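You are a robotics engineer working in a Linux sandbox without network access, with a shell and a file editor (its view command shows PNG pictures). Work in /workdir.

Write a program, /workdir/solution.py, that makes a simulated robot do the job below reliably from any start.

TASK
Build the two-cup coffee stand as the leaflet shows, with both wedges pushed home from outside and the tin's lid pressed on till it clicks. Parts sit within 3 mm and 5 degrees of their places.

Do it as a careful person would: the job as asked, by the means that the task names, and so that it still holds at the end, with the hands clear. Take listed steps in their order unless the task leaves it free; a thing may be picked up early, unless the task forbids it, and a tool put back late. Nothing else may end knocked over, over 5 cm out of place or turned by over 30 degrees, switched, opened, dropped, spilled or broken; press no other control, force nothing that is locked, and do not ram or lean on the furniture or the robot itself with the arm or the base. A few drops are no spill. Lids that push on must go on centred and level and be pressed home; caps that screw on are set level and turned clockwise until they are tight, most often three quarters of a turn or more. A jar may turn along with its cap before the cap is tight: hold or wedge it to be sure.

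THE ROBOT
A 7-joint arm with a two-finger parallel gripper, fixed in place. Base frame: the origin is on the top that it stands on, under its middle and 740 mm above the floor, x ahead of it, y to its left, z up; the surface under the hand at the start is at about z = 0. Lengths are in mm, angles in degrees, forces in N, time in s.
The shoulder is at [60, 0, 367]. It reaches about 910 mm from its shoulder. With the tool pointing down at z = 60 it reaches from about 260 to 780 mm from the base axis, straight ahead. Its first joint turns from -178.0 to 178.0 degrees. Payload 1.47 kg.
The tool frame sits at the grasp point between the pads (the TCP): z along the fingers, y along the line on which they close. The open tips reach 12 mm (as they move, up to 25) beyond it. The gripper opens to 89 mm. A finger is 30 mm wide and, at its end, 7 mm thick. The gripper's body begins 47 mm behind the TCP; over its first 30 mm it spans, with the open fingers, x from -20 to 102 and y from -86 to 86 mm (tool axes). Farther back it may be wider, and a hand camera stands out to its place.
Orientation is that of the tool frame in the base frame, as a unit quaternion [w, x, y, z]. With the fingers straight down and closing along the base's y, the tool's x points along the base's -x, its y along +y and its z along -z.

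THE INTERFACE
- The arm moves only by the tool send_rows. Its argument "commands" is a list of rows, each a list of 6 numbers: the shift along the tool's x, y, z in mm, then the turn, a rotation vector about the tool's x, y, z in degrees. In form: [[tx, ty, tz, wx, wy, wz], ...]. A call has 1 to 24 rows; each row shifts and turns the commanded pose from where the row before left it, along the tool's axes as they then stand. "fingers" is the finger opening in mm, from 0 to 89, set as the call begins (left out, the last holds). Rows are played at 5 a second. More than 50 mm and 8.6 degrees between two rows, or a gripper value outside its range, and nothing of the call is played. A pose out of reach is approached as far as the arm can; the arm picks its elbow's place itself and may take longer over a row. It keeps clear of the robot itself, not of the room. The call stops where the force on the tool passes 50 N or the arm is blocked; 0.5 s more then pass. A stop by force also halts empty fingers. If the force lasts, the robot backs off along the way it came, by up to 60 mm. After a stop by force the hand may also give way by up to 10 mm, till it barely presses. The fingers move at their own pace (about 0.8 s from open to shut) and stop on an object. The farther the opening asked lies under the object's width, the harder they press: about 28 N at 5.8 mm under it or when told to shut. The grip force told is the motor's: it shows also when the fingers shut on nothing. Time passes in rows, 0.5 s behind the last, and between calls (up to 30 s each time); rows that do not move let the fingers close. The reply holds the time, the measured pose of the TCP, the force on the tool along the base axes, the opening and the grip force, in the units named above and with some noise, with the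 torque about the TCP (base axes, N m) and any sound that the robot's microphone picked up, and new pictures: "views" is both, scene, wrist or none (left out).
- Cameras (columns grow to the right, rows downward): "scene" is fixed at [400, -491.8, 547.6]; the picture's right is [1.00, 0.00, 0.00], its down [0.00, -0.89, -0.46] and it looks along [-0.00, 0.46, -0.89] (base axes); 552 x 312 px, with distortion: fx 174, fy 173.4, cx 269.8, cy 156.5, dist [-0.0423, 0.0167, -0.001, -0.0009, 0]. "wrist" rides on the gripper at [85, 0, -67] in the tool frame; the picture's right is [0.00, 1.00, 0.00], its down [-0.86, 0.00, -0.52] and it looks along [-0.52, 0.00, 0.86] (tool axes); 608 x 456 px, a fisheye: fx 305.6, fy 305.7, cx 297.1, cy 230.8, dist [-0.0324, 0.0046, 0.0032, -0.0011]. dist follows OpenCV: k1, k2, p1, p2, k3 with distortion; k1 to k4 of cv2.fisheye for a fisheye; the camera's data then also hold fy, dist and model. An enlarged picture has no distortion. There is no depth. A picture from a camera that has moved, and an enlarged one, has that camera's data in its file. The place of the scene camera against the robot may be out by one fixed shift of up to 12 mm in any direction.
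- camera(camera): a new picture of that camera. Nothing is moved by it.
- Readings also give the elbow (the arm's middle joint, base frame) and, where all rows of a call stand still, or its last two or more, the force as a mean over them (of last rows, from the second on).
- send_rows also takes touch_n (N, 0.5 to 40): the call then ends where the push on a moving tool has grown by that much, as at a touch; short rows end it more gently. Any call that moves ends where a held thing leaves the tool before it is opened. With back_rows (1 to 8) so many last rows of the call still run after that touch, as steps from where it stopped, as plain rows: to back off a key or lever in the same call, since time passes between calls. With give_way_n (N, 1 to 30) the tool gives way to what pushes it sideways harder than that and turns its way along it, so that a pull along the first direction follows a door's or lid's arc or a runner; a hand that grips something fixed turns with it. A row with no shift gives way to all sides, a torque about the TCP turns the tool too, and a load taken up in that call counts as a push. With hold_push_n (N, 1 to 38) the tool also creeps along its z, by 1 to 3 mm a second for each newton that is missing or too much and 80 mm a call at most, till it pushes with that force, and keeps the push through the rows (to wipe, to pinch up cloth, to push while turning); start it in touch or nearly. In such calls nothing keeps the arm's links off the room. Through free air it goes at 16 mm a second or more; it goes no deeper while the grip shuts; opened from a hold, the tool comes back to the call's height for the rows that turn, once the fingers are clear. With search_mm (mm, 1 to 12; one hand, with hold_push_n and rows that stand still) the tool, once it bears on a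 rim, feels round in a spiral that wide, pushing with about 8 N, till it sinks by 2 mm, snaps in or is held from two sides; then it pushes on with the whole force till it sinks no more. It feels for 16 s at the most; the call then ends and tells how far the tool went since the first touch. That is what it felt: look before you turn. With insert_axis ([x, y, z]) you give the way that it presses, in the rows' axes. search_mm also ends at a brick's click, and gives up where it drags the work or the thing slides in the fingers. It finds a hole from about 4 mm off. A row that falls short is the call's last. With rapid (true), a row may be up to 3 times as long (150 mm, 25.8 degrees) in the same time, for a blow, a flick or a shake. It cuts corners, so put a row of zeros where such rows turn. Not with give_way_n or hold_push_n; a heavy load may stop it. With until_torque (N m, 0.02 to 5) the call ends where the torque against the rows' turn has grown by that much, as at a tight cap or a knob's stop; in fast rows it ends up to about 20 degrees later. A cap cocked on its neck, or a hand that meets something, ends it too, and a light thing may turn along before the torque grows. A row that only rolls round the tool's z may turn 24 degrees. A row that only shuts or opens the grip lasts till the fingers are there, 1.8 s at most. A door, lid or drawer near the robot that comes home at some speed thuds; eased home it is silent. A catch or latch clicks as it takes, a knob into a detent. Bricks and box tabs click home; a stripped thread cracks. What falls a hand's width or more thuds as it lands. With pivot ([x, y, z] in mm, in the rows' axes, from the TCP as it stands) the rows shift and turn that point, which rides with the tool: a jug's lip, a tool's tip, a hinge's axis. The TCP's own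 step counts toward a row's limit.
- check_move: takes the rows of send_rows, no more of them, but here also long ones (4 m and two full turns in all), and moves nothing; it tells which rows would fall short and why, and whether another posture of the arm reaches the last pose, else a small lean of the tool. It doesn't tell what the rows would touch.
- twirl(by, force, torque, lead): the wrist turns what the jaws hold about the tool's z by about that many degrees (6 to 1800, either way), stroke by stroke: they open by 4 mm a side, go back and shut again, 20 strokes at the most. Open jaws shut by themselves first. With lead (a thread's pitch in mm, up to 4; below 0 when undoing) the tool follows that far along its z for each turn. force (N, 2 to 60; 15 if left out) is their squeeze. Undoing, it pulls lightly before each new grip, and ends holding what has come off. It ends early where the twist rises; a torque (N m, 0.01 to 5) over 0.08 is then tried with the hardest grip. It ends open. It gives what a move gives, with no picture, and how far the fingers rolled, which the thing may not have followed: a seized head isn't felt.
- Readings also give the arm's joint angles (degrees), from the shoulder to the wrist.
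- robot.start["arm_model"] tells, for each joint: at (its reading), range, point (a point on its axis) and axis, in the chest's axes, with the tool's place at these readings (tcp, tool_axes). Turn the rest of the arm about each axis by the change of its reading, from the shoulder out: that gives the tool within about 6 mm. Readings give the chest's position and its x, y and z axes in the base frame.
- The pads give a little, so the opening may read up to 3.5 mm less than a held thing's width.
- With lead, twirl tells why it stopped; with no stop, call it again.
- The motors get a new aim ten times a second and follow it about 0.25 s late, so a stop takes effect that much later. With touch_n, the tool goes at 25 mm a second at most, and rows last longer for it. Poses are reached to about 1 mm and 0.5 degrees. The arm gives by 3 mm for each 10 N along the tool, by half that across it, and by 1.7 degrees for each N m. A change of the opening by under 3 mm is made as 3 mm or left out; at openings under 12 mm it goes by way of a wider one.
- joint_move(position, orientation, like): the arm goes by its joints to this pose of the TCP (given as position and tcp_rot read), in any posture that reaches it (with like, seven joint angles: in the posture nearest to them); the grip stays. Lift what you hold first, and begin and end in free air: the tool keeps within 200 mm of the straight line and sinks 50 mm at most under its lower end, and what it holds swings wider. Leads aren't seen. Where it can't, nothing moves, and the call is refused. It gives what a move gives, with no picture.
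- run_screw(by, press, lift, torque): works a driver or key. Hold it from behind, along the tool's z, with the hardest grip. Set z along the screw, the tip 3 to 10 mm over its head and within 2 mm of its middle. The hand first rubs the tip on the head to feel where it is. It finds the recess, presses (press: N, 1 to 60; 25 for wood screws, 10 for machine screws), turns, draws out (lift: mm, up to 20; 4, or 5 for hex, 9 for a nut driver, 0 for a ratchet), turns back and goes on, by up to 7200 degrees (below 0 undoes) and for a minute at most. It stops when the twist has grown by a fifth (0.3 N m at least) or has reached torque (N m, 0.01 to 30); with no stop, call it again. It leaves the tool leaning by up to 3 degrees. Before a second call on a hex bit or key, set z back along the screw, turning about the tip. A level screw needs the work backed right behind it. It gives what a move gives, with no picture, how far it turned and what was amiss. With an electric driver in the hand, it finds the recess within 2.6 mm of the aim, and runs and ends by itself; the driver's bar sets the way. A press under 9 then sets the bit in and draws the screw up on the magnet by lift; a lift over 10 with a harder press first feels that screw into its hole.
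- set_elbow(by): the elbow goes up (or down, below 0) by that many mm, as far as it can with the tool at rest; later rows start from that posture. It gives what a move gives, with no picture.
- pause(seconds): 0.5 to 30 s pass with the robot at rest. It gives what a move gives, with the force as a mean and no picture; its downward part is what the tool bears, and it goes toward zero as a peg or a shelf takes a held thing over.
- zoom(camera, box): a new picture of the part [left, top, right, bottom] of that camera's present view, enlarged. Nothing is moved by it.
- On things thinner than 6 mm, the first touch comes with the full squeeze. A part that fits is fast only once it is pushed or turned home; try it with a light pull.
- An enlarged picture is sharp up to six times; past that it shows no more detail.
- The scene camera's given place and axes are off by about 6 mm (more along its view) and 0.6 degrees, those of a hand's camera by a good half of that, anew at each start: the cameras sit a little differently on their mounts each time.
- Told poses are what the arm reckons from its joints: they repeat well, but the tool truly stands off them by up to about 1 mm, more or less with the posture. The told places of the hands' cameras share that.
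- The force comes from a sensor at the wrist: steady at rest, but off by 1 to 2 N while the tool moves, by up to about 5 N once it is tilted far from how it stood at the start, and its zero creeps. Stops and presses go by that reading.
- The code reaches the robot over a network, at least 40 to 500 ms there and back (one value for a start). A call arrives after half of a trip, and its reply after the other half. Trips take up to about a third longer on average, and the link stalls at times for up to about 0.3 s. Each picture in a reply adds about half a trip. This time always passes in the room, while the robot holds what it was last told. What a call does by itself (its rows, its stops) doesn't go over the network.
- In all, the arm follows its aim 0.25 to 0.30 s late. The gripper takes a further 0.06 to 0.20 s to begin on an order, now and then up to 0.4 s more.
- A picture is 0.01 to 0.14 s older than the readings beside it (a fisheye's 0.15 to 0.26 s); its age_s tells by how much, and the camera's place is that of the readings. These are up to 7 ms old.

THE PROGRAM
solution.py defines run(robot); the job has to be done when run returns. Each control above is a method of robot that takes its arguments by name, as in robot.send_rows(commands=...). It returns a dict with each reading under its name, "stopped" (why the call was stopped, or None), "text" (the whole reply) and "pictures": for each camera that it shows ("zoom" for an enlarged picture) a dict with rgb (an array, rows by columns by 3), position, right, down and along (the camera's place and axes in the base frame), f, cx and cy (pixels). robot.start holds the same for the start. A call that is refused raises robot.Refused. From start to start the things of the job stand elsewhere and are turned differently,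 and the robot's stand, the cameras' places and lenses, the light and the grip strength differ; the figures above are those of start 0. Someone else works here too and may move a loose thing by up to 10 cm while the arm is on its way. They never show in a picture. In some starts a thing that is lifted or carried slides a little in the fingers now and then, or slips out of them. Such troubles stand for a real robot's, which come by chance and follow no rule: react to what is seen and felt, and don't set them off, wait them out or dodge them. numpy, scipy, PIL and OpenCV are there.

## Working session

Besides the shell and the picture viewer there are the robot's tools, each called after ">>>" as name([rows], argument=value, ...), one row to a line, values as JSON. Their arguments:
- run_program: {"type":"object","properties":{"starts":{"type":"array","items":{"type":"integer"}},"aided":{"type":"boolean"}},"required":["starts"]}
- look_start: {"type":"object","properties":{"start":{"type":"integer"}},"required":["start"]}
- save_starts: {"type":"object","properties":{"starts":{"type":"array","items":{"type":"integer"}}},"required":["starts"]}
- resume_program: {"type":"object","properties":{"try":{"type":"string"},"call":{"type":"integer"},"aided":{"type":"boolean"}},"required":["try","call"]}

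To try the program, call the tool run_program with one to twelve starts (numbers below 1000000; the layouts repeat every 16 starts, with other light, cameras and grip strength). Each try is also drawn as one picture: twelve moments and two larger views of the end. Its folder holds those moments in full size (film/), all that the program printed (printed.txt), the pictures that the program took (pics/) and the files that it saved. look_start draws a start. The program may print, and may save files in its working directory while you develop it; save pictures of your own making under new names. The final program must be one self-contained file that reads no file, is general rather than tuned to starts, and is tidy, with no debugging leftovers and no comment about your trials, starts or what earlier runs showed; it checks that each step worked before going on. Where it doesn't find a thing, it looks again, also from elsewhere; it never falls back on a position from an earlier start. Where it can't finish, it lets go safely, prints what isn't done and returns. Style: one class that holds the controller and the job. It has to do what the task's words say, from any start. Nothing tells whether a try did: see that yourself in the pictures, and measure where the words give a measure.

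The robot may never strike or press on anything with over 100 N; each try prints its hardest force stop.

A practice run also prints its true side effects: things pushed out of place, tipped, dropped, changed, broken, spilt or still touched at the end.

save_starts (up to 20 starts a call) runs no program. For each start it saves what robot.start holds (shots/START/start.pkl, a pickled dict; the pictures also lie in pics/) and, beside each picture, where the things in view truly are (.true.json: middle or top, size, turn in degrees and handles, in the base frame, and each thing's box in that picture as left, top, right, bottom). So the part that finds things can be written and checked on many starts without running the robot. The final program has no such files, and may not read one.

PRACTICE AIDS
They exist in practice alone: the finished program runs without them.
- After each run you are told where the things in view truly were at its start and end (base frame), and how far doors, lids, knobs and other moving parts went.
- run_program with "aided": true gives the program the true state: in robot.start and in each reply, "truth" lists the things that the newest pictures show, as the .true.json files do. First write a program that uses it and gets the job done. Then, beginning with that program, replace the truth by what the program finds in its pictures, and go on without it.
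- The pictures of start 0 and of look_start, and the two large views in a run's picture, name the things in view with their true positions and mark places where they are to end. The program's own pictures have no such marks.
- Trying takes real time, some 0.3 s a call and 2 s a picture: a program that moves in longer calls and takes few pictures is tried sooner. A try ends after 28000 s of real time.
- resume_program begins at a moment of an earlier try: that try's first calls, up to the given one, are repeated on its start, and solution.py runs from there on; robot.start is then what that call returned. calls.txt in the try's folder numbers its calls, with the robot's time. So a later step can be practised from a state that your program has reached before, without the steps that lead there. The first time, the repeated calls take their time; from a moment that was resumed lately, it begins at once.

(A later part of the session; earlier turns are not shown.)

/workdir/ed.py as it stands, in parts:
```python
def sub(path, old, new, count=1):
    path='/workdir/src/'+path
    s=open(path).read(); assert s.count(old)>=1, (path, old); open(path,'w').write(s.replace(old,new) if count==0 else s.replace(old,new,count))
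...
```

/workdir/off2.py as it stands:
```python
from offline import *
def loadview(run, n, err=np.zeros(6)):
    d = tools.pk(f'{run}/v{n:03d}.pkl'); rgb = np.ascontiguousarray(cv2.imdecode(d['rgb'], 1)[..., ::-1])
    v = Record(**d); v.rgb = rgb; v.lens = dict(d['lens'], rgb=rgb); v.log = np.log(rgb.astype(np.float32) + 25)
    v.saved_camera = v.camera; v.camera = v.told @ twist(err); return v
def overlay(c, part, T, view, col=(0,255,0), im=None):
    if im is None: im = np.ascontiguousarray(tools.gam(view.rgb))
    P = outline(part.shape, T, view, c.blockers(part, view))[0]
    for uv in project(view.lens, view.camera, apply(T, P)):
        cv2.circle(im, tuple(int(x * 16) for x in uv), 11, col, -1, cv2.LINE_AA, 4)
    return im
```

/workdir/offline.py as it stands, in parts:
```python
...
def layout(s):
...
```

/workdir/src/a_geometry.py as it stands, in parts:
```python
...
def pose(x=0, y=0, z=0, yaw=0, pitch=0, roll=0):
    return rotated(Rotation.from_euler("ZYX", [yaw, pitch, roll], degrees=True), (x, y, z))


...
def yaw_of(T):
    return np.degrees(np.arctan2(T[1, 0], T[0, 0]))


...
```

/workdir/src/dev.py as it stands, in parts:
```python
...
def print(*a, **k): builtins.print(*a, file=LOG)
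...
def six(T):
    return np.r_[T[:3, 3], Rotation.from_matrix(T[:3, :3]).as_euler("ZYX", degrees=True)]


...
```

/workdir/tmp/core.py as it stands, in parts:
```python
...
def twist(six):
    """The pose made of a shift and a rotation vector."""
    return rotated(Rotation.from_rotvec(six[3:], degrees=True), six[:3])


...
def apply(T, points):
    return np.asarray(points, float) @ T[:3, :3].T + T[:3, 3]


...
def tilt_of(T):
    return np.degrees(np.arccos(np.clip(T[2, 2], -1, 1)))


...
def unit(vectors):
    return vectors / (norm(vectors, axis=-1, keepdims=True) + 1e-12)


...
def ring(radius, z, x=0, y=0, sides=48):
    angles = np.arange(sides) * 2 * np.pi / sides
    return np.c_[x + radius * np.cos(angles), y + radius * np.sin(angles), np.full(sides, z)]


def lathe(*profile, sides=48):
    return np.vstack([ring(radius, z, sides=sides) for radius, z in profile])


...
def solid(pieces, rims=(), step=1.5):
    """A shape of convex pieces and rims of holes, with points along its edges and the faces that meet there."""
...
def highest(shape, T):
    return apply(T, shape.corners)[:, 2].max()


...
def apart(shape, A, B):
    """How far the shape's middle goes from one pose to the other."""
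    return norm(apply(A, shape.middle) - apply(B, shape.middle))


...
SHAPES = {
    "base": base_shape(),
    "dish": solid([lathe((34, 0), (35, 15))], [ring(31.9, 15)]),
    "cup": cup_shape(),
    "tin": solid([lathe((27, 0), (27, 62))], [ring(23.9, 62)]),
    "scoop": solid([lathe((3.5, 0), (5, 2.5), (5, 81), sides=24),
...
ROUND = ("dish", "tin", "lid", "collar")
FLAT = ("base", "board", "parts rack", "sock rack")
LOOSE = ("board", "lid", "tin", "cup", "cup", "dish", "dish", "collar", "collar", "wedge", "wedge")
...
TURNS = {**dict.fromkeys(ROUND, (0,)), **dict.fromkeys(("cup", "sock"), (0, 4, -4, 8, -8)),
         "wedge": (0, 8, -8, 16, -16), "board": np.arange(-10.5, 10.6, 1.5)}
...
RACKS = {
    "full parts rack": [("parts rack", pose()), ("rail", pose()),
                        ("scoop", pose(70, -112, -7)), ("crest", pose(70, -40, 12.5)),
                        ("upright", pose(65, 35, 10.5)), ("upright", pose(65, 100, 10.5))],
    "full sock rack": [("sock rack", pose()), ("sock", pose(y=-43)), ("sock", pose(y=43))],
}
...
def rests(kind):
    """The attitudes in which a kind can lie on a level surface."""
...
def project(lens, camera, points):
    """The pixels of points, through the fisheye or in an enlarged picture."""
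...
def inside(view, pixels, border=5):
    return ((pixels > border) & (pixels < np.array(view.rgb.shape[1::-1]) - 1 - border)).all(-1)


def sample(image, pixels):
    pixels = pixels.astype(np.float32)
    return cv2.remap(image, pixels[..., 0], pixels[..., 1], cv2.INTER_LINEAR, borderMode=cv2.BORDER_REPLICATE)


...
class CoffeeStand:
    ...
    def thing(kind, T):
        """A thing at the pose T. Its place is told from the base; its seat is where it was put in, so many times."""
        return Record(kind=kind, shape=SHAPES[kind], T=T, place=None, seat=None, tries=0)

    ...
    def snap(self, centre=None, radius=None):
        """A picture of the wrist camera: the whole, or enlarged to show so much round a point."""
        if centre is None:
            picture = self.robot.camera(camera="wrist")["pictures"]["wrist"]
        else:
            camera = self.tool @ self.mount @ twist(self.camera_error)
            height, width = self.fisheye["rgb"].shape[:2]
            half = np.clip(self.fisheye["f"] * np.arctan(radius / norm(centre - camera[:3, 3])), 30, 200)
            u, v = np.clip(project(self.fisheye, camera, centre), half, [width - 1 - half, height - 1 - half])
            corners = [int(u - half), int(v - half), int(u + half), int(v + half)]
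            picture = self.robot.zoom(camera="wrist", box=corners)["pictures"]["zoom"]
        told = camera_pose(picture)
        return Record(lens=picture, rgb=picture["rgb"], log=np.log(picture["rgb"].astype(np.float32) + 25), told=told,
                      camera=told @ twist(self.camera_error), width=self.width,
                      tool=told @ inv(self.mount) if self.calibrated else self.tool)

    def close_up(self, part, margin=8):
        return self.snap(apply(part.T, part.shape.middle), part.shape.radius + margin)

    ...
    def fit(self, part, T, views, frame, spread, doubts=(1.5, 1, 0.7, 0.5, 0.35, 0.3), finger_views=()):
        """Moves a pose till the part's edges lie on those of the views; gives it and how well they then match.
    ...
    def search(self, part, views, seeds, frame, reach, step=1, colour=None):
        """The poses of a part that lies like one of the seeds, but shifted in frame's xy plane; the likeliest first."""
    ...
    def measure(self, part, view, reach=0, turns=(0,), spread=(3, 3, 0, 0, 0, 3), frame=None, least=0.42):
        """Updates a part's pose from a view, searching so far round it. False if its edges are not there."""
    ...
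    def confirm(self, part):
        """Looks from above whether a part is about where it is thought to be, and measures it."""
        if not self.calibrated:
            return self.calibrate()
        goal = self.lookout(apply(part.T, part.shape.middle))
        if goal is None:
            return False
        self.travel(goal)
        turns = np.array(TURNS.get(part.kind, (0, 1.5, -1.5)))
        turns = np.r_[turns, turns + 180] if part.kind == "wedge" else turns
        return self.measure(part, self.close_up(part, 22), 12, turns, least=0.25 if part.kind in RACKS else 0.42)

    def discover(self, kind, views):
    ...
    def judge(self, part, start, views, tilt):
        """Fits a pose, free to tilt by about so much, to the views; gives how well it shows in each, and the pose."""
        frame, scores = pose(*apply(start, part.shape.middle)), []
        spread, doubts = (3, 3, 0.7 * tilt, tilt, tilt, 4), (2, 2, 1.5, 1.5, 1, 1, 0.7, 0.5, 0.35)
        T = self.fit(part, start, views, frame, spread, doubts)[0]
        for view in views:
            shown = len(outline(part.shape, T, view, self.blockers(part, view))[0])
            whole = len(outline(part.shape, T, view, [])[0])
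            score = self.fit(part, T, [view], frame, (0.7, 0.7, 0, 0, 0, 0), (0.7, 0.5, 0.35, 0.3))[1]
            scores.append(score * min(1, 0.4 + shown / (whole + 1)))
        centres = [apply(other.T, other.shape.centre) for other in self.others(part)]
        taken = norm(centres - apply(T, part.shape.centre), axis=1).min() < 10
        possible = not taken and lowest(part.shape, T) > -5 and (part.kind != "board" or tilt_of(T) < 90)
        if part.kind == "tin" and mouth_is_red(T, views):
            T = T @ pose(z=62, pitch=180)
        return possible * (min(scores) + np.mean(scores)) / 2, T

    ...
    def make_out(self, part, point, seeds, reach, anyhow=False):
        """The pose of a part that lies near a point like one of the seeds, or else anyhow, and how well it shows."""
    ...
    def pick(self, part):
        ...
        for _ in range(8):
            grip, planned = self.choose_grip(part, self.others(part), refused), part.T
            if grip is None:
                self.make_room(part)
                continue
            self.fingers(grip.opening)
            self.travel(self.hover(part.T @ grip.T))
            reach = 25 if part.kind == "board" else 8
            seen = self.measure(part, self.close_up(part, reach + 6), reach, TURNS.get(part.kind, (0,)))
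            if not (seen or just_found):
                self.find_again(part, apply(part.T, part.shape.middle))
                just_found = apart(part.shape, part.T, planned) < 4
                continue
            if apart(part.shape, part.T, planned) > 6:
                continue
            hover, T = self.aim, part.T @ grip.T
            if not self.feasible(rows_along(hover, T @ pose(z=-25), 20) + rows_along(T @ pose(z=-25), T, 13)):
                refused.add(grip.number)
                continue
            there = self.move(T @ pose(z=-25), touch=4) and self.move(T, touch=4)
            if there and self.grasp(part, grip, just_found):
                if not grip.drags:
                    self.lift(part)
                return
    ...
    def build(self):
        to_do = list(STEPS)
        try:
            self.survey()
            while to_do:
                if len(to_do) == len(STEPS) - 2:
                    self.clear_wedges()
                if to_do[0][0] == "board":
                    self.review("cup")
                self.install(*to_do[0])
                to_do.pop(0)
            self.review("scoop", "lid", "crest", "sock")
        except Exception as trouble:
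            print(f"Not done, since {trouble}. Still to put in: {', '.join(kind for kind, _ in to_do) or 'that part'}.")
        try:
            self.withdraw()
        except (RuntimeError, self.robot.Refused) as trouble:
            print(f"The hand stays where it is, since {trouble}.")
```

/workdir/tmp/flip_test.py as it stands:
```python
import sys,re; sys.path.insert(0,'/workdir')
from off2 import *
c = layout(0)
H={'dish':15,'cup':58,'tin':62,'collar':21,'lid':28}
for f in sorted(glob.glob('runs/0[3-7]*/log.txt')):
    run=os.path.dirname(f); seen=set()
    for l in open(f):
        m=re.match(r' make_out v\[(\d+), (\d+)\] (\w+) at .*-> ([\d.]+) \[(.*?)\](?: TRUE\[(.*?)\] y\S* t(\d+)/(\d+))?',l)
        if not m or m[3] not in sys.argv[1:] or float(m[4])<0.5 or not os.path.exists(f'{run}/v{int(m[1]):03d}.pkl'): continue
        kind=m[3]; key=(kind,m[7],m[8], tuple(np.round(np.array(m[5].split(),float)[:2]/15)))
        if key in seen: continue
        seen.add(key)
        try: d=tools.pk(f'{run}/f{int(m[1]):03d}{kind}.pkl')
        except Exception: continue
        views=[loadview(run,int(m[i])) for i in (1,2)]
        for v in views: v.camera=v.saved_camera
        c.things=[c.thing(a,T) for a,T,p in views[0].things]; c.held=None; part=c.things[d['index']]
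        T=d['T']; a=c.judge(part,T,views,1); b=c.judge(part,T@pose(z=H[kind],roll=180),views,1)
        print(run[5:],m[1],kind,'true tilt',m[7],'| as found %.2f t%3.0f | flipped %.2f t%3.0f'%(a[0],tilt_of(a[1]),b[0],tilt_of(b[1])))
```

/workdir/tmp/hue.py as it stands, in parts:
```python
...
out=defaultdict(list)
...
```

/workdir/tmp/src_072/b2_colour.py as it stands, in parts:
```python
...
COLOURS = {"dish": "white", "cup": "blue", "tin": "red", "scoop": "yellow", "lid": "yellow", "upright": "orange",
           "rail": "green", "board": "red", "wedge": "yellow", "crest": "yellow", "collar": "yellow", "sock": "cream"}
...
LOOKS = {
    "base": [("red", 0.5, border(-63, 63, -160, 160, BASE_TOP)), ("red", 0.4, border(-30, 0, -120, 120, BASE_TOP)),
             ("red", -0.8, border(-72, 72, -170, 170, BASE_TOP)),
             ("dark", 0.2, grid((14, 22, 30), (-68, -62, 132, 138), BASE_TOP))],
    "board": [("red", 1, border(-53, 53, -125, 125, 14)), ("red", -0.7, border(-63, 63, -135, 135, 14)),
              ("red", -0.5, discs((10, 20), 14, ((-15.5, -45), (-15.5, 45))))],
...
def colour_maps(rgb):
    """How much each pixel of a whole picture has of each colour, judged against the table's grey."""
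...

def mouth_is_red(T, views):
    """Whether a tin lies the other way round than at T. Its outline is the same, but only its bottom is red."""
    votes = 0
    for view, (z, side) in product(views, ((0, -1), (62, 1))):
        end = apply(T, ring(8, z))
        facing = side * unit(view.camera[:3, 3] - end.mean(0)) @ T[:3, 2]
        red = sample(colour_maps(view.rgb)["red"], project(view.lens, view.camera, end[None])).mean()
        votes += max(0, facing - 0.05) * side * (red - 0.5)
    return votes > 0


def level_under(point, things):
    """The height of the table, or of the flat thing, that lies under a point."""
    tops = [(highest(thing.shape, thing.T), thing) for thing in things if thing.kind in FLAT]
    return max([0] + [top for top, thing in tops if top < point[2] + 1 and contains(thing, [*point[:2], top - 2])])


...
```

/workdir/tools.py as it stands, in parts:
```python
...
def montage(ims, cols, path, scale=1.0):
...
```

```bash
cd /workdir; grep -n "def apart" -A10 src/a_geometry.py | cut -d- -f2-; cat > tmp/cup_test.py <<'EOF'
import sys; sys.path.insert(0,'/workdir')
from off2 import *
c = layout(0); rng=np.random.default_rng(1)
for run in sys.argv[1:]:
    run='runs/'+run; out=[]
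    for f in sorted(glob.glob(run+'/f*cup.pkl')):
        d = tools.pk(f)
        if not d.get('a') or d['a'][0]!=12: continue
        num = int(os.path.basename(f)[1:4])
        v = loadview(run, num); v.camera = v.saved_camera
        c.things = [c.thing(a, T) for a, T, p in v.things]; c.held = v.held or None
        part = c.things[d['index']] if d['index']<len(c.things) else c.thing('cup',d['was'])
        part.T=d['was']; c.measure(part,v,12,(0,4,-4,8,-8)); s0,T0=c.last_fit.share,c.last_fit.T
        r=[]
        for off in (0, rng.uniform(20,340)):
            part.T=d['was']@pose(yaw=off); t=time.time()
            c.measure(part,v,12,range(0,360,5),frame=part.T); r.append('%.2f/%+.0f'%(c.last_fit.share,yaw_of(inv(T0)@c.last_fit.T)))
        out.append('v%d %.2f '%(num,s0)+' '.join(r))
    print(run[5:], ' | '.join(out), '%.1fs'%(time.time()-t))
EOF
(python tmp/cup_test.py 074_start53 074_start88 068_start71 068_start72 068_start73 075_start53 > tmp/o1.txt 2>&1 &  python tmp/cup_test.py 068_start74 068_start75 068_start76 068_start77 068_start85 070_start71 > tmp/o2.txt 2>&1; wait); cat tmp/o1.txt tmp/o2.txt
```

```text
168:def apart(shape, A, B):
    """How far the shape's middle goes from one pose to the other."""
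    return norm(apply(A, shape.middle) - apply(B, shape.middle))


def contains(thing, point):
    return any(depth_outside(apply(inv(thing.T), [point]), planes)[0] < 0 for planes in thing.shape.planes)


def hidden(points, eye, planes, margin):
    """Which points the convex piece, grown by margin, hides from the eye."""
074_start53 v22 0.87 0.86/-0 0.86/-0 | v23 0.85 0.84/-0 0.84/+0 | v114 0.83 0.89/+72 0.89/+68 | v115 0.83 0.88/-129 0.90/-120 1.9s
074_start88 v22 0.85 0.84/+0 0.85/-0 | v23 0.83 0.84/-0 0.82/-1 | v99 0.87 0.87/+0 0.89/-154 | v100 0.83 0.89/+95 0.88/+95 2.8s
068_start71 v22 0.86 0.86/+0 0.86/+0 | v23 0.82 0.81/-0 0.83/-0 | v97 0.84 0.84/+0 0.84/-0 | v98 0.87 0.97/+95 0.97/+112 2.5s
068_start72 v22 0.85 0.85/-0 0.86/-1 | v23 0.90 0.90/+0 0.89/-0 | v55 0.89 0.89/+0 0.90/+0 | v103 0.88 0.88/+0 0.88/+0 | v104 0.86 0.96/+77 0.94/+113 2.8s
068_start73 v22 0.93 0.94/-0 0.92/+0 | v23 0.86 0.87/-0 0.86/+0 | v55 0.86 0.91/-1 0.85/-2 | v115 0.85 0.96/+110 0.96/+111 | v116 0.75 0.92/+132 0.91/-150 | v131 0.86 0.96/+95 0.96/+101 | v132 0.76 0.92/+129 0.94/+129 | v134 0.88 0.97/+96 0.97/+118 | v135 0.78 0.91/+134 0.94/-148 3.0s
075_start53 v22 0.89 0.89/+0 0.91/-0 | v23 0.84 0.83/+0 0.83/-0 | v100 0.84 0.90/-152 0.89/+73 | v101 0.91 0.92/+122 0.93/-149 2.0s
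068_start74 v22 0.87 0.87/+0 0.91/-0 | v23 0.93 0.93/-0 0.93/-0 | v88 0.91 0.90/+0 0.93/-152 | v89 0.90 1.00/+100 1.00/+84 2.9s
068_start75 v22 0.93 0.79/-9 0.93/-0 | v23 0.89 0.89/-0 0.86/-0 | v102 0.88 0.88/+0 0.90/-0 | v103 0.85 0.92/+120 0.93/+121 2.6s
068_start76 v22 0.88 0.88/-0 0.88/-1 | v23 0.92 0.90/+0 0.91/+0 | v88 0.91 0.91/+0 0.90/-156 | v89 0.91 0.97/+81 0.97/+83 2.7s
068_start77 v22 0.93 0.87/+0 0.86/+1 | v23 0.86 0.87/-0 0.87/-2 | v132 0.90 0.90/+0 0.91/-0 | v133 0.87 0.96/+80 0.98/+80 2.8s
068_start85 v22 0.90 0.92/-0 0.92/+0 | v23 0.89 0.89/-0 0.92/-0 | v99 0.89 0.97/+111 0.96/+86 | v100 0.94 1.00/-130 1.00/+134 1.9s
070_start71  1.9s
```

```bash
cd /workdir; cat > tmp/e2.py <<'EOF'
import sys; sys.path.insert(0,'/workdir')
from ed import *
s=open('/workdir/src/b2_colour.py').read()
a=s.index('def mouth_is_red'); b=s.index('def level_under')
s=s[:a]+'''def right_way_round(kind, T, views):
    """A tin's or cup's pose, or that pose upside down. The outline is the same, but the mouth shows the grey inside."""
    votes, height = 0, SHAPES[kind].corners[:, 2].max()
    for view, (z, side) in product(views, ((0, -1), (height, 1))):
        end = apply(T, ring(8, z))
        facing = side * unit(view.camera[:3, 3] - end.mean(0)) @ T[:3, 2]
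        tint = sample(colour_maps(view.rgb)[COLOURS[kind]], project(view.lens, view.camera, end[None])).mean()
        votes += max(0, facing - 0.05) * side * (tint - 0.5)
    return T @ pose(z=height, roll=180) if votes > 0 else T


def turned_to_handle(T, view):
    """A standing cup's pose; turned about its axis if a view from above clearly shows the handle elsewhere."""
    def likeness(turn):
        return 0.15 * (turn == 0) + sum(
            weight * sample(blue, project(view.lens, view.camera, apply(T @ pose(yaw=turn), points)[None])).mean()
            for _, weight, points in LOOKS["cup"])

    blue = colour_maps(view.rgb)["blue"]
    return T @ pose(yaw=max(range(0, 360, 3), key=likeness))


'''+s[b:]
open('/workdir/src/b2_colour.py','w').write(s)
sub(C,'''        if part.kind == "tin" and mouth_is_red(T, views):
            T = T @ pose(z=62, pitch=180)
''','''        if part.kind in HOLLOW:
            T = right_way_round(part.kind, T, views)
''')
sub(A,'''FLAT = ("base",''','''HOLLOW = ("cup", "tin")
FLAT = ("base",''')
EOF
python tmp/e2.py; cat > tmp/cup_test2.py <<'EOF'
import sys; sys.path.insert(0,'/workdir')
from off2 import *
c = layout(0); rng=np.random.default_rng(1)
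def like(T,view,blue,turn):
    return sum(weight * sample(blue, project(view.lens, view.camera, apply(T @ pose(yaw=turn), points)[None])).mean() for _, weight, points in LOOKS["cup"][1::2])
for run in sys.argv[1:]:
    run='runs/'+run; out=[]
    for f in sorted(glob.glob(run+'/f*cup.pkl')):
        d = tools.pk(f)
        if not d.get('a') or d['a'][0]!=12: continue
        num = int(os.path.basename(f)[1:4])
        v = loadview(run, num); v.camera = v.saved_camera
        c.things = [c.thing(a, T) for a, T, p in v.things]; c.held = v.held or None
        part = c.things[d['index']] if d['index']<len(c.things) else c.thing('cup',d['was'])
        T0=d['T']; blue=colour_maps(v.rgb)['blue']
        r='%.2f/%.2f'%(like(T0,v,blue,0), max(like(T0,v,blue,t) for t in range(15,346,3)))
        for off in (0, rng.uniform(20,340)):
            part.T=d['was']@pose(yaw=off); t=time.time()
            ok=c.measure(part,v,12,(0,4,-4,8,-8)); T=turned_to_handle(part.T,v); r+=' %+.0f'%yaw_of(inv(T0)@T)+'!'*(not ok)
        out.append('v%d '%num+r)
    print(run[5:], ' | '.join(out))
EOF
(python tmp/cup_test2.py 074_start53 074_start88 068_start71 068_start72 068_start73 075_start53 050_start20 050_start27 050_start29 > tmp/o1.txt 2>&1 &  python tmp/cup_test2.py 068_start74 068_start75 068_start76 068_start77 068_start85 051_start48 051_start49 051_start50 051_start51 > tmp/o2.txt 2>&1; wait); cat tmp/o1.txt tmp/o2.txt; sed -n '/def fetch/,/def drag(/p' src/d_job.py | head -30
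```

```text
074_start53 v22 0.36/0.00 +0 +1 | v23 0.35/0.00 +0 +4 | v114 0.39/0.06 -0 -1 | v115 0.23/0.13 -0 -3
074_start88 v22 0.33/0.00 +1 +2 | v23 0.31/0.00 -0 +1 | v99 0.39/0.08 -0 +0 | v100 0.38/0.01 -0 -0
068_start71 v22 0.36/0.00 -0 +3 | v23 0.33/0.00 +0 -3 | v97 0.37/0.07 -0 +2 | v98 0.38/0.00 -0 +4
068_start72 v22 0.37/0.00 +0 +0 | v23 0.36/0.00 -0 +1 | v55 0.38/0.00 -0 -3 | v103 0.39/0.00 -0 +3 | v104 0.38/0.01 +0 -1
068_start73 v22 0.28/0.00 +0 -1 | v23 0.39/0.00 +0 +1 | v55 0.35/0.00 -0 +1 | v115 0.34/0.00 +0 +0 | v116 0.00/0.37 +132 +134 | v131 0.37/0.00 +0 +1 | v132 -0.00/0.40 +132 +131 | v134 0.38/0.00 -0 +3 | v135 0.00/0.39 +130 +130
075_start53 v22 0.36/0.00 +0 +2 | v23 0.36/0.00 -0 +3 | v100 0.39/0.10 -0 +3 | v101 0.25/0.13 +0 -3
050_start20 v22 0.34/0.00 -0 +2 | v23 0.36/0.00 -0 -2
050_start27 v22 0.37/0.00 -0 -2 | v23 0.38/0.00 -0 -3 | v36 0.38/0.00 -0 -0 | v154 0.39/0.00 -0 +3 | v155 0.38/0.00 +0 -1
050_start29 v22 0.28/0.00 +0 -3 | v23 0.27/0.00 +0 +1 | v117 0.00/0.36 -132 -129 | v118 0.38/0.03 +0 +5
068_start74 v22 0.37/0.00 +0 +2 | v23 0.32/0.00 +0 +1 | v88 0.38/0.05 +0 +1 | v89 0.38/0.06 -0 -1
068_start75 v22 0.38/0.00 -0 +2 | v23 0.37/0.00 -0 +2 | v102 0.38/0.04 +0 +3 | v103 0.37/0.06 +0 +2
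068_start76 v22 0.39/0.00 +0 +1 | v23 0.38/0.01 +0 +1 | v88 0.38/0.06 +0 +1 | v89 0.39/0.03 +0 -1
068_start77 v22 0.34/0.00 +0 +1 | v23 0.36/0.00 -0 -0 | v132 0.39/0.04 -0 +3 | v133 0.39/0.00 +0 +3
068_start85 v22 0.28/0.00 +0 +3 | v23 0.35/0.00 -0 +4 | v99 0.35/0.11 +0 -3 | v100 0.35/0.15 -0 +2
051_start48 v22 0.38/0.00 +0 +0 | v23 0.31/0.00 -0 -2 | v125 0.37/0.00 -0 -0 | v126 0.36/0.06 -0 +1
051_start49 v22 0.27/0.00 -0 +1 | v23 0.39/0.00 +0 +0 | v136 0.38/0.02 +0 +0 | v137 0.39/0.06 -0 +2
051_start50 v22 0.38/0.00 -0 +2 | v23 0.37/0.00 +0 +2 | v125 0.38/0.03 +0 -1 | v126 0.39/0.02 +0 +0
051_start51 v22 0.37/0.00 -0 +2 | v23 0.37/0.00 +2 -2 | v134 0.35/0.07 -0 -4 | v135 0.38/0.06 +0 +2
    def fetch(self, part):
        """Brings the held part to a free spot, and sets it down more upright if it had fallen over."""
        origin, grip = self.held.origin, self.held.grip
        if grip.drags:
            self.drag(part, (self.drag_spot(part, grip, origin) - origin)[:3, 3])
        else:
            spot = self.free_spot(part, grip, origin)
            self.travel(self.hover(spot @ inv(self.held.T)))
            self.measure_held()
            self.go(spot @ inv(self.held.T) @ pose(z=-25), touch=4)
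            self.set_down(spot)
        if tilt_of(origin) > 10:
            self.find_again(part, apply(part.T, part.shape.middle), stood=False)

    def drag(self, part, way):
```

```bash
cd /workdir; python - <<'EOF'
import cv2,glob
from tools import montage
fs=[f'runs/068_start73/f{n:03d}cup.jpg' for n in (52,53,62,63,116,119,120,135)]+[f'runs/050_start29/f{n:03d}cup.jpg' for n in (53,54,117,118)]
montage([cv2.imread(f)[...,::-1] for f in fs],4,'tmp/a.png',0.55)
EOF
grep -n "cup" runs/068_start73/log.txt | sed 's/  */ /g' | cut -c1-150 | sed -n 3,60p
```

```text
27: thing cup [ 161.4 -576.3 29. 5.1]
28: thing cup [ 108.8 -481.4 29. 31.6]
72:== 3 cup: call 186 t 288.1 cpu 44
74: grip cup #0 lean 0 yaw 32 spin 0 room 25.0
75: v47 cup ok 0.81 at [ 116.3 -476.6 0. 32.1 0. 0. ] d [-1.5 0.2 0. -0. 0. 0.5]
76: v48 cup MISS 0.11 at [ 116.2 -476.7 0. 32.2 0. -0. ] d [-0.1 -0.1 -0. -0. 0. 0. ]
77:FIND AGAIN cup [ 116.3 -476.57 0. 32.15 0. 0. ] near [ 107.46 -482.13 29. ]
78: make_out v[49, 50] cup at [ 107. -482. 29.] 1 -> 0.05 [ 108. -483. 0.1 31.9 -0.2 -0.1] cpu 1
79: make_out v[52, 53] cup at [ 58. -518. 22.] 1152 -> 0.73 [ 65. -514.8 57.9 28.2 -0.2 -179.2] cpu 40
82: v55 cup ok 0.87 at [ 171.2 -574.5 -0. 6.5 0. -0. ] d [-0.5 0.9 -0. -0. 0. 1.4]
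85: grip cup #6 lean 30 yaw -151 spin None room 8.3
86: v58 cup ok 0.75 at [ 64.4 -514.6 57.9 32.2 -0.2 -179.2] d [-0.4 -0.4 0. 0. -0.1 -4. ]
87: v59 cup ok 0.85 at [ 64.9 -514.1 57.9 32.2 -0.2 -179.2] d [ 0.7 -0.2 0. 0. -0. -0. ]
89: v60 held cup 0.74 0.74 at [ -9. -523. 81.6 -137.6 -84.7 -10.4] d [ 0.1 -0.6 0.1 -0. 0. -0.1]
91:FIND AGAIN cup [ 55.1 -495.67 45.67 -138.7 -84.69 -9.14] near [ 80.28 -479.68 37.92]
92: make_out v[62, 63] cup at [ 130. -455. 22.] 1152 -> 0.78 [ 136. -445.7 -0.3 -114.5 0.4 0. ] cpu 41
94: grip cup #0 lean 0 yaw -114 spin 0 room 19.3
95: v64 cup ok 0.75 at [ 136.7 -444.7 -0.3 -114.7 0.4 0. ] d [-1.1 0.2 -0. 0. -0. -0.2]
96: v65 cup ok 0.92 at [ 136.8 -444.6 -0.3 -114.6 0.4 0. ] d [-0.1 0. -0. -0. 0. 0.1]
97: v66 held cup 0.72 0.73 at [ 298.5 -170.5 84.9 0.1 -1.7 -0.1] d [-1.1 -0.2 -0.1 0. -0. 1.6]
103: v68 cup ok 0.80 at [ 295.7 -171.2 28.5 -0.1 0.5 -0.1] d [-1.2 -0. 0.9 -0.1 0.5 -0.1]
104: SEATED cup [-1.2 -0. 0.9 -0.1 0.5 -0.1] nominal [-0.76 -0.36 0.93] []
105:== 4 cup: call 282 t 512.2 cpu 148
107: grip cup #0 lean 0 yaw 6 spin 0 room 25.0
108: v70 cup ok 0.81 at [ 170.1 -573.8 0. 5.6 -0. -0. ] d [-1. 0.9 0. 0. -0. -0.9]
109: v71 cup ok 0.81 at [ 170.2 -573.5 0. 5.3 -0. -0. ] d [ 0.1 0.3 0. -0. -0. -0.3]
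110: v72 held cup 0.69 0.84 at [ 297.8 -260.6 84.2 0. -1.4 0.2] d [-0.4 0.4 -0.1 0. 0. 1.3]
116: v74 cup ok 0.92 at [ 295.2 -260.9 28.3 -0.2 0.2 -0.1] d [-1.2 -0.6 0.9 -0.1 0.2 -0.2]
117: SEATED cup [-1.2 -0.6 0.9 -0.1 0.2 -0.2] nominal [-1.24 -0.09 0.73] []
208: v115 cup ok 0.85 at [ 296.5 -261.4 28.3 -0.7 0.2 -0.1] d [ 0.4 -0.9 0. 0. 0. -0.4]
209: v116 cup ok 0.75 at [ 297. -172. 28.5 -4.7 0.5 -0.1] d [ 0.4 -1.2 0. 0. 0. -4.6]
210: v117 cup ok 0.79 at [ 298. -172.5 29. -4.7 -0.4 -0.3] d [ 1. -0.4 0.5 -0.1 -0.9 0. ]
211: SEATED cup [ 0.2 -1.7 1.4 -0.3 -0.4 -4.7] nominal [ 0.63 -2.05 1.44] []
212: grip cup #108 lean 22 yaw 40 spin 0 room 8.8
213: v118 cup ok 0.78 at [ 295. -173. 29. 2.7 -0.4 -0.3] d [-2.9 -0.7 0. 0.1 -0. 7.5]
215:FIND AGAIN cup [ 295.02 -172.99 29.04 2.72 -0.39 -0.25] near [ 284.38 -173.36 57.97]
216: make_out v[119, 120] cup at [ 284. -173. 58.] 1 -> 0.56 [ 299.7 -173. 29.8 3.7 -0.6 -0.4] cpu 0
218: grip cup #2 lean 12 yaw 4 spin 0 room 4.3
219: v121 cup ok 0.45 at [ 299.5 -172.7 29.8 4.5 -0.6 -0.4] d [-0.2 0.4 0. 0. -0. 0.8]
220: v122 cup MISS 0.31 at [ 299.5 -172.6 29.8 4.5 -0.6 -0.4] d [ 0. 0.1 0. 0. -0. 0. ]
221: v123 held cup 0.38 0.67 at [ 294. -170.3 84.5 0.1 3.4 0.1] d [ 1.2 0.1 -0. 0. -0. -3.5]
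228: v125 cup ok 0.76 at [ 292.8 -169.6 28.3 4. -0.2 -0.1] d [-2.6 0.7 0.7 -0.1 -0.2 4. ]
229: SEATED cup [-2.6 0.7 0.7 -0.1 -0.2 4. ] nominal [-4.61 0.81 0.66] []
230: grip cup #2 lean 12 yaw 4 spin 0 room 6.0
231: v126 cup ok 0.75 at [ 292.6 -170.1 28.3 3.4 -0.2 -0.1] d [-0.2 -0.4 -0. -0. 0. -0.6]
232: v127 cup ok 0.69 at [ 292.7 -169.8 28.3 3.4 -0.2 -0.1] d [ 0.1 0.3 0. 0. -0. 0.1]
233: v128 held cup 0.65 0.70 at [ 301.1 -170.3 83.2 -0.2 -2.6 -0. ] d [-1.6 1.8 0. 0. -0. 2.5]
239: v130 cup ok 0.77 at [ 292.6 -169.1 28.3 -0.3 0.1 0.1] d [-3.1 1.2 0.7 0.1 0.1 -0.3]
240: SEATED cup [-3.1 1.2 0.7 0.1 0.1 -0.3] nominal [-4.75 1.33 0.66] []
241: v131 cup ok 0.85 at [ 296.4 -261.5 28.3 -0.8 0.2 -0.1] d [ 0.4 -0.9 -0. 0. 0. -0.5]
242: v132 cup ok 0.75 at [ 294.2 -169.6 28.3 -4.2 0.1 0.1] d [ 1.6 -0.5 0. 0. -0. -3.9]
243: v133 cup ok 0.77 at [ 295. -170.4 28.9 -4.2 -0.5 -0.1] d [ 0.8 -0.8 0.6 -0.2 -0.6 -0. ]
244: SEATED cup [-0.7 -0.1 1.3 -0.1 -0.5 -4.1] nominal [-2.38 0.01 1.29] []
245: v134 cup ok 0.86 at [ 296.7 -261.8 28.3 -0.8 0.2 -0.1] d [ 0.6 -1.3 0. 0. 0. -0.6]
246: v135 cup ok 0.78 at [ 295.6 -169.1 28.9 -3.8 -0.5 -0.1] d [ 0.5 1.4 -0. 0. -0. 0.4]
247: v136 cup ok 0.77 at [ 294.8 -169.6 28.5 -4.4 -0.2 0.5] d [-0.8 -0.6 -0.4 0.5 0.3 -0.6]
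248: SEATED cup [-0.9 0.8 0.9 0.4 -0.2 -4.3] nominal [-2.58 0.89 0.87] []
```

View /workdir/tmp/a.png

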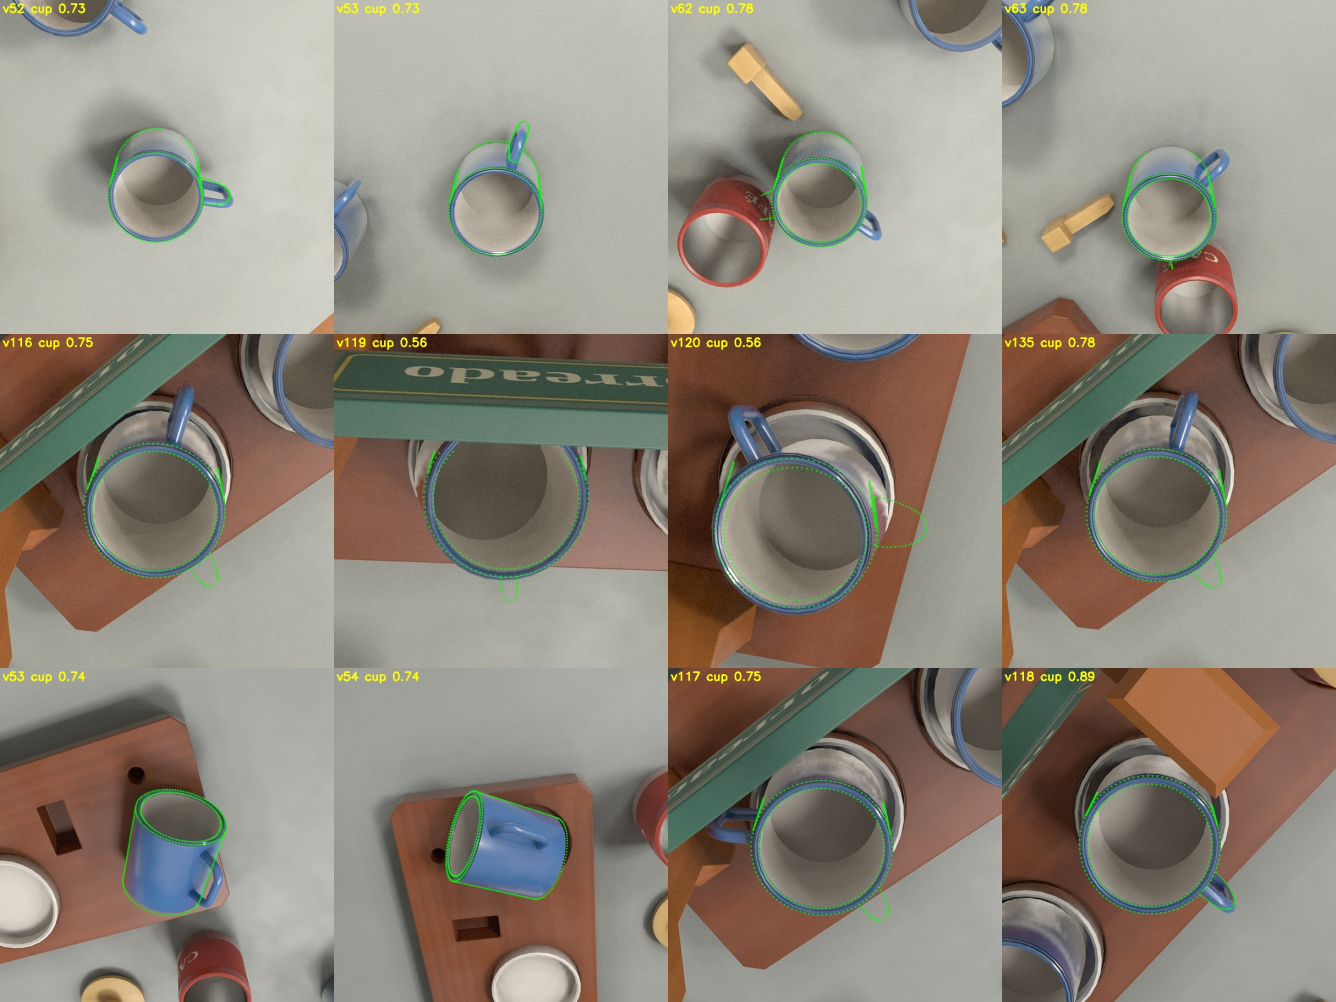

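```bash
cd /workdir; cat > tmp/e3.py <<'EOF'
import sys; sys.path.insert(0,'/workdir')
from ed import *
s=open('/workdir/src/b2_colour.py').read()
a=s.index('def right_way_round'); b=s.index('def level_under')
s=s[:a]+'''def tint_at(view, colour, points):
    """How much of a colour a view has at these points."""
    view.colours = view.colours or colour_maps(view.rgb)
    return sample(view.colours[colour], project(view.lens, view.camera, points[None])).mean()


def settled(kind, T, views):
    """A pose with what the outline of a tin or cup leaves open told by its colour, in views from above.

    The mouth is the end that shows the grey inside, and a standing cup is turned to where its handle clearly shows.
    """
    def handle_shows(turn):
        return 0.15 * (turn == 0) + sum(weight * tint_at(view, colour, apply(T @ pose(yaw=turn), points))
                                        for view in views for colour, weight, points in LOOKS["cup"]) / len(views)

    if kind not in ("tin", "cup"):
        return T
    votes, height = 0, highest(SHAPES[kind], pose())
    for view, (z, side) in product(views, ((0, -1), (height, 1))):
        end = apply(T, ring(8, z))
        facing = side * unit(view.camera[:3, 3] - end.mean(0)) @ T[:3, 2]
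        votes += max(0, facing - 0.05) * side * (tint_at(view, COLOURS[kind], end) - 0.5)
    if votes > 0:
        T = T @ pose(z=height, roll=180)
    return T @ pose(yaw=max(range(0, 360, 3), key=handle_shows)) if kind == "cup" and tilt_of(T) < 20 else T


'''+s[b:]
open('/workdir/src/b2_colour.py','w').write(s)
sub(C,'''        if part.kind in HOLLOW:
            T = right_way_round(part.kind, T, views)
''','')
sub(A,'''HOLLOW = ("cup", "tin")
''','')
sub(C,'T = self.fit(part, start, views, frame, spread, doubts)[0]','T = self.fit(part, settled(part.kind, start, views), views, frame, spread, doubts)[0]')
sub(C,'camera=told @ twist(self.camera_error), width=self.width,','camera=told @ twist(self.camera_error), width=self.width, colours=None,')
sub(C,'''        return self.measure(part, self.close_up(part, 22), 12, turns, least=0.25 if part.kind in RACKS else 0.42)
''','''        view = self.close_up(part, 22)
        if not self.measure(part, view, 12, turns, least=0.25 if part.kind in RACKS else 0.42):
            return False
        part.T = settled(part.kind, part.T, [view])
        return True
''')
sub(D,'''            seen = self.measure(part, self.close_up(part, reach + 6), reach, TURNS.get(part.kind, (0,)))
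            if not (seen or just_found):
''','''            view = self.close_up(part, reach + 6)
            if not (self.measure(part, view, reach, TURNS.get(part.kind, (0,))) or just_found):
''')
sub(D,'''            if apart(part.shape, part.T, planned) > 6:
                continue
''','''            if tilt_of(part.T) > 45:
                part.T = settled(part.kind, part.T, [view])
            if apart(part.shape, part.T, planned) > 6 or tilt_of(inv(planned) @ part.T) > 90:
                continue
''')
sub(D,'''if to_do[0][0] == "board":''','''if to_do[0][0] in ("tin", "board"):''')
EOF
python tmp/e3.py; grep -n "review\|colours" src/dev*.py | cut -c1-200; grep -n "\.colours" src/[a-d]*.py | cut -c1-160; sed -i 's/v.saved_camera = v.camera;/v.colours = None; v.saved_camera = v.camera;/' off2.py; sed -i "s/'| as found %.2f t%3.0f | flipped %.2f t%3.0f'%(a\[0\],tilt_of(a\[1\]),b\[0\],tilt_of(b\[1\]))/'was t%3.0f'%tilt_of(T), '| as found %.2f t%3.0f axis %3.0f | flipped %.2f t%3.0f axis %3.0f | handle moved %.0f'%(a[0],tilt_of(a[1]),tilt_of(inv(T)@a[1]),b[0],tilt_of(b[1]),tilt_of(inv(T)@b[1]),np.degrees(np.arccos(min(1,T[:3,0]@a[1][:3,0]))))/" tmp/flip_test.py; time python tmp/flip_test.py cup tin 2>&1 | sort -k3,3 -s | sed 's/true tilt None//' | cut -c1-150
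```

```text
src/dev.py:45:            d = dict(vars(v)); d.pop("log"); d.pop("colours", 0); d["lens"] = {a: b for a, b in v.lens.items() if a != "rgb"}
src/dev_run.py:31:        todo = [(k, p) for k, p in STEPS[:2]] + [("clear", None)] + STEPS[2:] + [("review", None)]
src/dev_run.py:37:            elif kind == "review": self.review("scoop", "lid", "crest", "sock")
src/dev_run.py:39:                if kind == "board": self.review("cup")
src/b2_colour.py:98:        total, weights = total + weight * sample(view.colours[colour], pixels), weights + weight
src/b2_colour.py:141:    view.colours = view.colours or colour_maps(view.rgb)
src/b2_colour.py:142:    return sample(view.colours[colour], project(view.lens, view.camera, points[None])).mean()
src/c_class.py:366:                views[-1].colours = colour_maps(views[-1].rgb)
050_start27 61 cup  was t 90 | as found 0.61 t 91 axis   0 | flipped 0.61 t 91 axis   0 | handle moved 0
050_start27 64 cup  was t 90 | as found 0.59 t 91 axis 180 | flipped 0.59 t 91 axis 180 | handle moved 1
050_start27 72 cup  was t  0 | as found 0.74 t  0 axis   0 | flipped 0.74 t  0 axis   0 | handle moved 0
050_start29 53 cup  was t 74 | as found 0.77 t 73 axis   1 | flipped 0.77 t 73 axis   1 | handle moved 1
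050_start31 53 cup  was t  0 | as found 0.71 t  0 axis   0 | flipped 0.71 t  0 axis   0 | handle moved 0
050_start40 51 cup  was t179 | as found 0.75 t  1 axis 180 | flipped 0.75 t  1 axis 180 | handle moved 6
051_start50 61 cup  was t 89 | as found 0.70 t 89 axis   0 | flipped 0.70 t 89 axis   0 | handle moved 0
051_start50 72 cup  was t  0 | as found 0.70 t  1 axis   0 | flipped 0.70 t  1 axis   0 | handle moved 0
068_start71 58 cup  was t  0 | as found 0.74 t  0 axis   0 | flipped 0.74 t  0 axis   0 | handle moved 0
068_start72 52 cup  was t  1 | as found 0.72 t  1 axis   0 | flipped 0.72 t  1 axis   0 | handle moved 0
068_start73 52 cup  was t179 | as found 0.59 t  0 axis 179 | flipped 0.59 t  0 axis 179 | handle moved 2
068_start73 62 cup  was t  0 | as found 0.74 t  0 axis   0 | flipped 0.74 t  0 axis   0 | handle moved 126
068_start73 119 cup  was t  1 | as found 0.57 t  0 axis   1 | flipped 0.57 t  0 axis   1 | handle moved 1
073_start88 59 cup  was t 88 | as found 0.69 t 88 axis   0 | flipped 0.69 t 88 axis   0 | handle moved 0
073_start88 64 cup  was t 91 | as found 0.64 t 91 axis   0 | flipped 0.64 t 91 axis   0 | handle moved 0
075_start88 60 cup  was t180 | as found 0.74 t  1 axis 180 | flipped 0.74 t  1 axis 180 | handle moved 1
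075_start88 68 cup  was t 90 | as found 0.62 t 91 axis   0 | flipped 0.62 t 91 axis   0 | handle moved 0
075_start88 73 cup  was t 91 | as found 0.64 t 90 axis 179 | flipped 0.64 t 90 axis 179 | handle moved 1
050_start20 80 tin  was t 91 | as found 0.61 t 90 axis 179 | flipped 0.61 t 90 axis 179 | handle moved 1
050_start20 86 tin  was t180 | as found 0.71 t180 axis   0 | flipped 0.71 t180 axis   0 | handle moved 1
050_start20 92 tin  was t 89 | as found 0.74 t 89 axis   0 | flipped 0.74 t 89 axis   0 | handle moved 0
050_start27 91 tin  was t 91 | as found 0.60 t 90 axis 179 | flipped 0.60 t 90 axis 179 | handle moved 1
050_start27 109 tin  was t176 | as found 0.00 t  4 axis 180 | flipped 0.00 t  4 axis 180 | handle moved 0
050_start29 74 tin  was t  1 | as found 0.94 t  1 axis   0 | flipped 0.94 t  1 axis   0 | handle moved 0
050_start40 68 tin  was t  0 | as found 0.95 t  1 axis   0 | flipped 0.95 t  1 axis   0 | handle moved 0
051_start48 64 tin  was t  0 | as found 0.92 t  0 axis   0 | flipped 0.92 t  0 axis   0 | handle moved 1
051_start49 64 tin  was t  1 | as found 0.92 t  1 axis   0 | flipped 0.92 t  1 axis   0 | handle moved 1
068_start77 77 tin  was t 63 | as found 0.65 t 63 axis   0 | flipped 0.65 t 63 axis   0 | handle moved 0
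068_start77 100 tin  was t  0 | as found 0.91 t  0 axis   0 | flipped 0.91 t  0 axis   0 | handle moved 1
real	0m20.505s
user	0m20.653s
sys	0m0.263s
```

```bash
cd /workdir; sed -i 's/if kind == "board": self.review("cup")/if kind in ("tin", "board"): self.review("cup")/' src/dev_run.py; cat > tmp/cup_model.py <<'EOF'
import sys,re; sys.path.insert(0,'/workdir')
from off2 import *
import core
c = layout(0)
def shape(ri,zi,ro=28,zo=58):
    section = ring(2.9, 0, sides=12)
    handle = [apply(pose(-27 - 19 * np.sin(a), 0, 33 + 17 * np.cos(a), pitch=90 - np.degrees(a)), section) for a in np.linspace(0.1, np.pi - 0.1, 13)]
    return solid([lathe((27.5, 0), (ro, zo)), np.vstack(handle)], [ring(ri, zi)])
cases=[('050_start27',72),('050_start31',53),('050_start40',51),('051_start50',72),('068_start71',58),('068_start72',52),('068_start73',52),('068_start73',62),('075_start88',60)]
data=[]
for run,n in cases:
    run='runs/'+run; d=tools.pk(f'{run}/f{n:03d}cup.pkl'); views=[loadview(run,n+i) for i in (0,1)]
    for v in views: v.camera=v.saved_camera
    data.append((d,views,settled('cup',d['T'],views)))
for p in eval(sys.argv[1]):
    S=shape(*p); r=[]; z=[]
    for d,views,T in data:
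        c.things=[c.thing(a,B) for a,B,_ in views[0].things]; c.held=None; part=c.things[d['index']]; part.shape=S; part.kind='x'
        s,B=c.judge(part,T,views,1); r.append(s); z.append(B[2,3])
    print(p,np.round(r,2),'mean %.3f z %.2f'%(np.mean(r),np.median(z)))
EOF
(python tmp/cup_model.py "[(24.9,58),(25.3,58),(25.7,58),(26.1,58),(24.5,58)]" > tmp/o1.txt 2>&1 & python tmp/cup_model.py "[(25.3,58,28.4,58),(25.7,58,28.4,58),(25.3,58,28.8,58),(25.7,58,28.8,58),(26.1,58,29.2,58)]" > tmp/o2.txt 2>&1; wait); cat tmp/o1.txt tmp/o2.txt
```

```text
(24.9, 58) [0.74 0.71 0.75 0.7  0.74 0.72 0.59 0.74 0.74] mean 0.714 z -0.11
(25.3, 58) [0.69 0.73 0.76 0.64 0.71 0.69 0.69 0.72 0.72] mean 0.705 z -0.26
(25.7, 58) [0.68 0.71 0.71 0.62 0.68 0.67 0.71 0.71 0.74] mean 0.692 z -0.09
(26.1, 58) [0.72 0.7  0.68 0.7  0.67 0.69 0.61 0.69 0.69] mean 0.682 z -0.08
(24.5, 58) [0.64 0.65 0.63 0.6  0.64 0.63 0.56 0.65 0.64] mean 0.627 z 0.13
(25.3, 58, 28.4, 58) [0.71 0.67 0.72 0.63 0.65 0.7  0.65 0.75 0.73] mean 0.692 z -0.54
(25.7, 58, 28.4, 58) [0.69 0.69 0.71 0.58 0.64 0.66 0.66 0.77 0.67] mean 0.675 z -0.50
(25.3, 58, 28.8, 58) [0.61 0.59 0.63 0.56 0.64 0.56 0.56 0.64 0.62] mean 0.601 z -0.44
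(25.7, 58, 28.8, 58) [0.58 0.5  0.63 0.55 0.53 0.5  0.53 0.64 0.55] mean 0.557 z -0.75
(26.1, 58, 29.2, 58) [0.52 0.51 0.62 0.43 0.43 0.45 0.48 0.55 0.48] mean 0.496 z -0.85
```

```bash
cd /workdir; cat > tmp/mo_test.py <<'EOF'
import sys,re; sys.path.insert(0,'/workdir')
from off2 import *
c = layout(0)
for run,n in eval(sys.argv[1]):
    run='runs/'+run; d=tools.pk(f'{run}/f{n:03d}cup.pkl'); views=[loadview(run,n+i) for i in (0,1)]
    for v in views: v.camera=v.saved_camera
    l=[l for l in open(run+'/log.txt') if l.startswith(f' make_out v[{n},')][0]
    point=np.array(re.search(r' at \[(.*?)\]',l)[1].split(),float)
    c.things=[c.thing(a,B) for a,B,_ in views[0].things]; c.held=None; part=c.things[d['index']]
    c.views_of=lambda *a: views
    yaws = np.linspace(0, 360, int(1.5 * part.shape.radius), endpoint=False)
    R=rests('cup'); place=point-apply(R[0],part.shape.middle)
    seeds=[pose(*place,yaw)@r for r in R for yaw in yaws]; t=time.time()
    s,T=c.make_out(part,point,seeds,22,anyhow=False)
    print(run,n,'%.2f'%s,six(T).round(1),'was',six(d['T']).round(0),'%.0fs'%(time.time()-t))
EOF
cat > tmp/settle_test.py <<'EOF'
import sys; sys.path.insert(0,'/workdir')
from off2 import *
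n=0
for f in sorted(glob.glob('runs/0[5-7]*/f*cup.pkl')+glob.glob('runs/0[5-7]*/f*tin.pkl')):
    d=tools.pk(f); a=d.get('a')
    if not a or not (a[0]==12 or a[0]==8 and len(a)==2 and tilt_of(d['T'])>45): continue
    v=loadview(os.path.dirname(f),int(os.path.basename(f)[1:4])); v.camera=v.saved_camera
    T=settled(d['kind'],d['T'],[v]); n+=1
    if norm(T-d['T'])>0.01 or tilt_of(T)>45: print(f[5:-4],'confirm' if a[0]==12 else 'hover','tilt %.0f'%tilt_of(d['T']),'flip %.0f yaw %.0f'%(tilt_of(inv(d['T'])@T),yaw_of(inv(d['T'])@T)))
print(n)
EOF
(python tmp/mo_test.py "[('068_start73',52),('068_start73',62),('075_start88',60),('050_start40',51),('068_start71',58)]" > tmp/o1.txt 2>&1 & python tmp/settle_test.py > tmp/o2.txt 2>&1; wait); cat tmp/o1.txt tmp/o2.txt | sed 's/  */ /g'
```

```text
runs/068_start73 52 0.62 [ 65.1 -514.3 -0.3 29.8 -0.2 -0.1] was [ 65. -515. 58. 28. -0. -179.] 24s
runs/068_start73 62 0.76 [ 136.1 -445.7 -0.3 11.4 -0.3 0.3] was [ 136. -446. -0. -114. 0. 0.] 23s
runs/075_start88 60 0.74 [ 232.2 -628.8 -0.2 -8.4 -0.1 -0.5] was [ 232. -628. 58. -9. -0. 180.] 24s
runs/050_start40 51 0.75 [ 218.5 -361.7 0.2 -54.3 -0.4 0.3] was [ 217. -362. 58. -60. 0. -179.] 26s
runs/068_start71 58 0.75 [ 182.3 -558.4 -0.1 0.5 0.1 -0. ] was [ 182. -558. -0. 1. 0. 0.] 25s
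050_start20/f082tin hover tilt 91 flip 180 yaw -0
050_start20/f088tin hover tilt 180 flip 0 yaw -0
050_start20/f094tin hover tilt 89 flip 0 yaw -0
050_start27/f068cup hover tilt 90 flip 0 yaw 0
050_start27/f093tin hover tilt 91 flip 180 yaw 0
050_start27/f103tin confirm tilt 0 flip 180 yaw -0
050_start29/f055cup hover tilt 74 flip 0 yaw 0
050_start29/f117cup confirm tilt 0 flip 0 yaw -132
050_start40/f053cup hover tilt 179 flip 180 yaw 0
050_start40/f093cup confirm tilt 179 flip 180 yaw 0
051_start50/f068cup hover tilt 88 flip 0 yaw 0
068_start73/f058cup hover tilt 179 flip 180 yaw -156
068_start73/f116cup confirm tilt 0 flip 0 yaw 132
068_start73/f132cup confirm tilt 0 flip 0 yaw 132
068_start73/f135cup confirm tilt 0 flip 0 yaw 126
068_start77/f096tin hover tilt 62 flip 0 yaw 0
073_start88/f066cup hover tilt 88 flip 0 yaw 0
075_start88/f064cup hover tilt 180 flip 180 yaw 9
075_start88/f075cup hover tilt 91 flip 180 yaw -0
162
```

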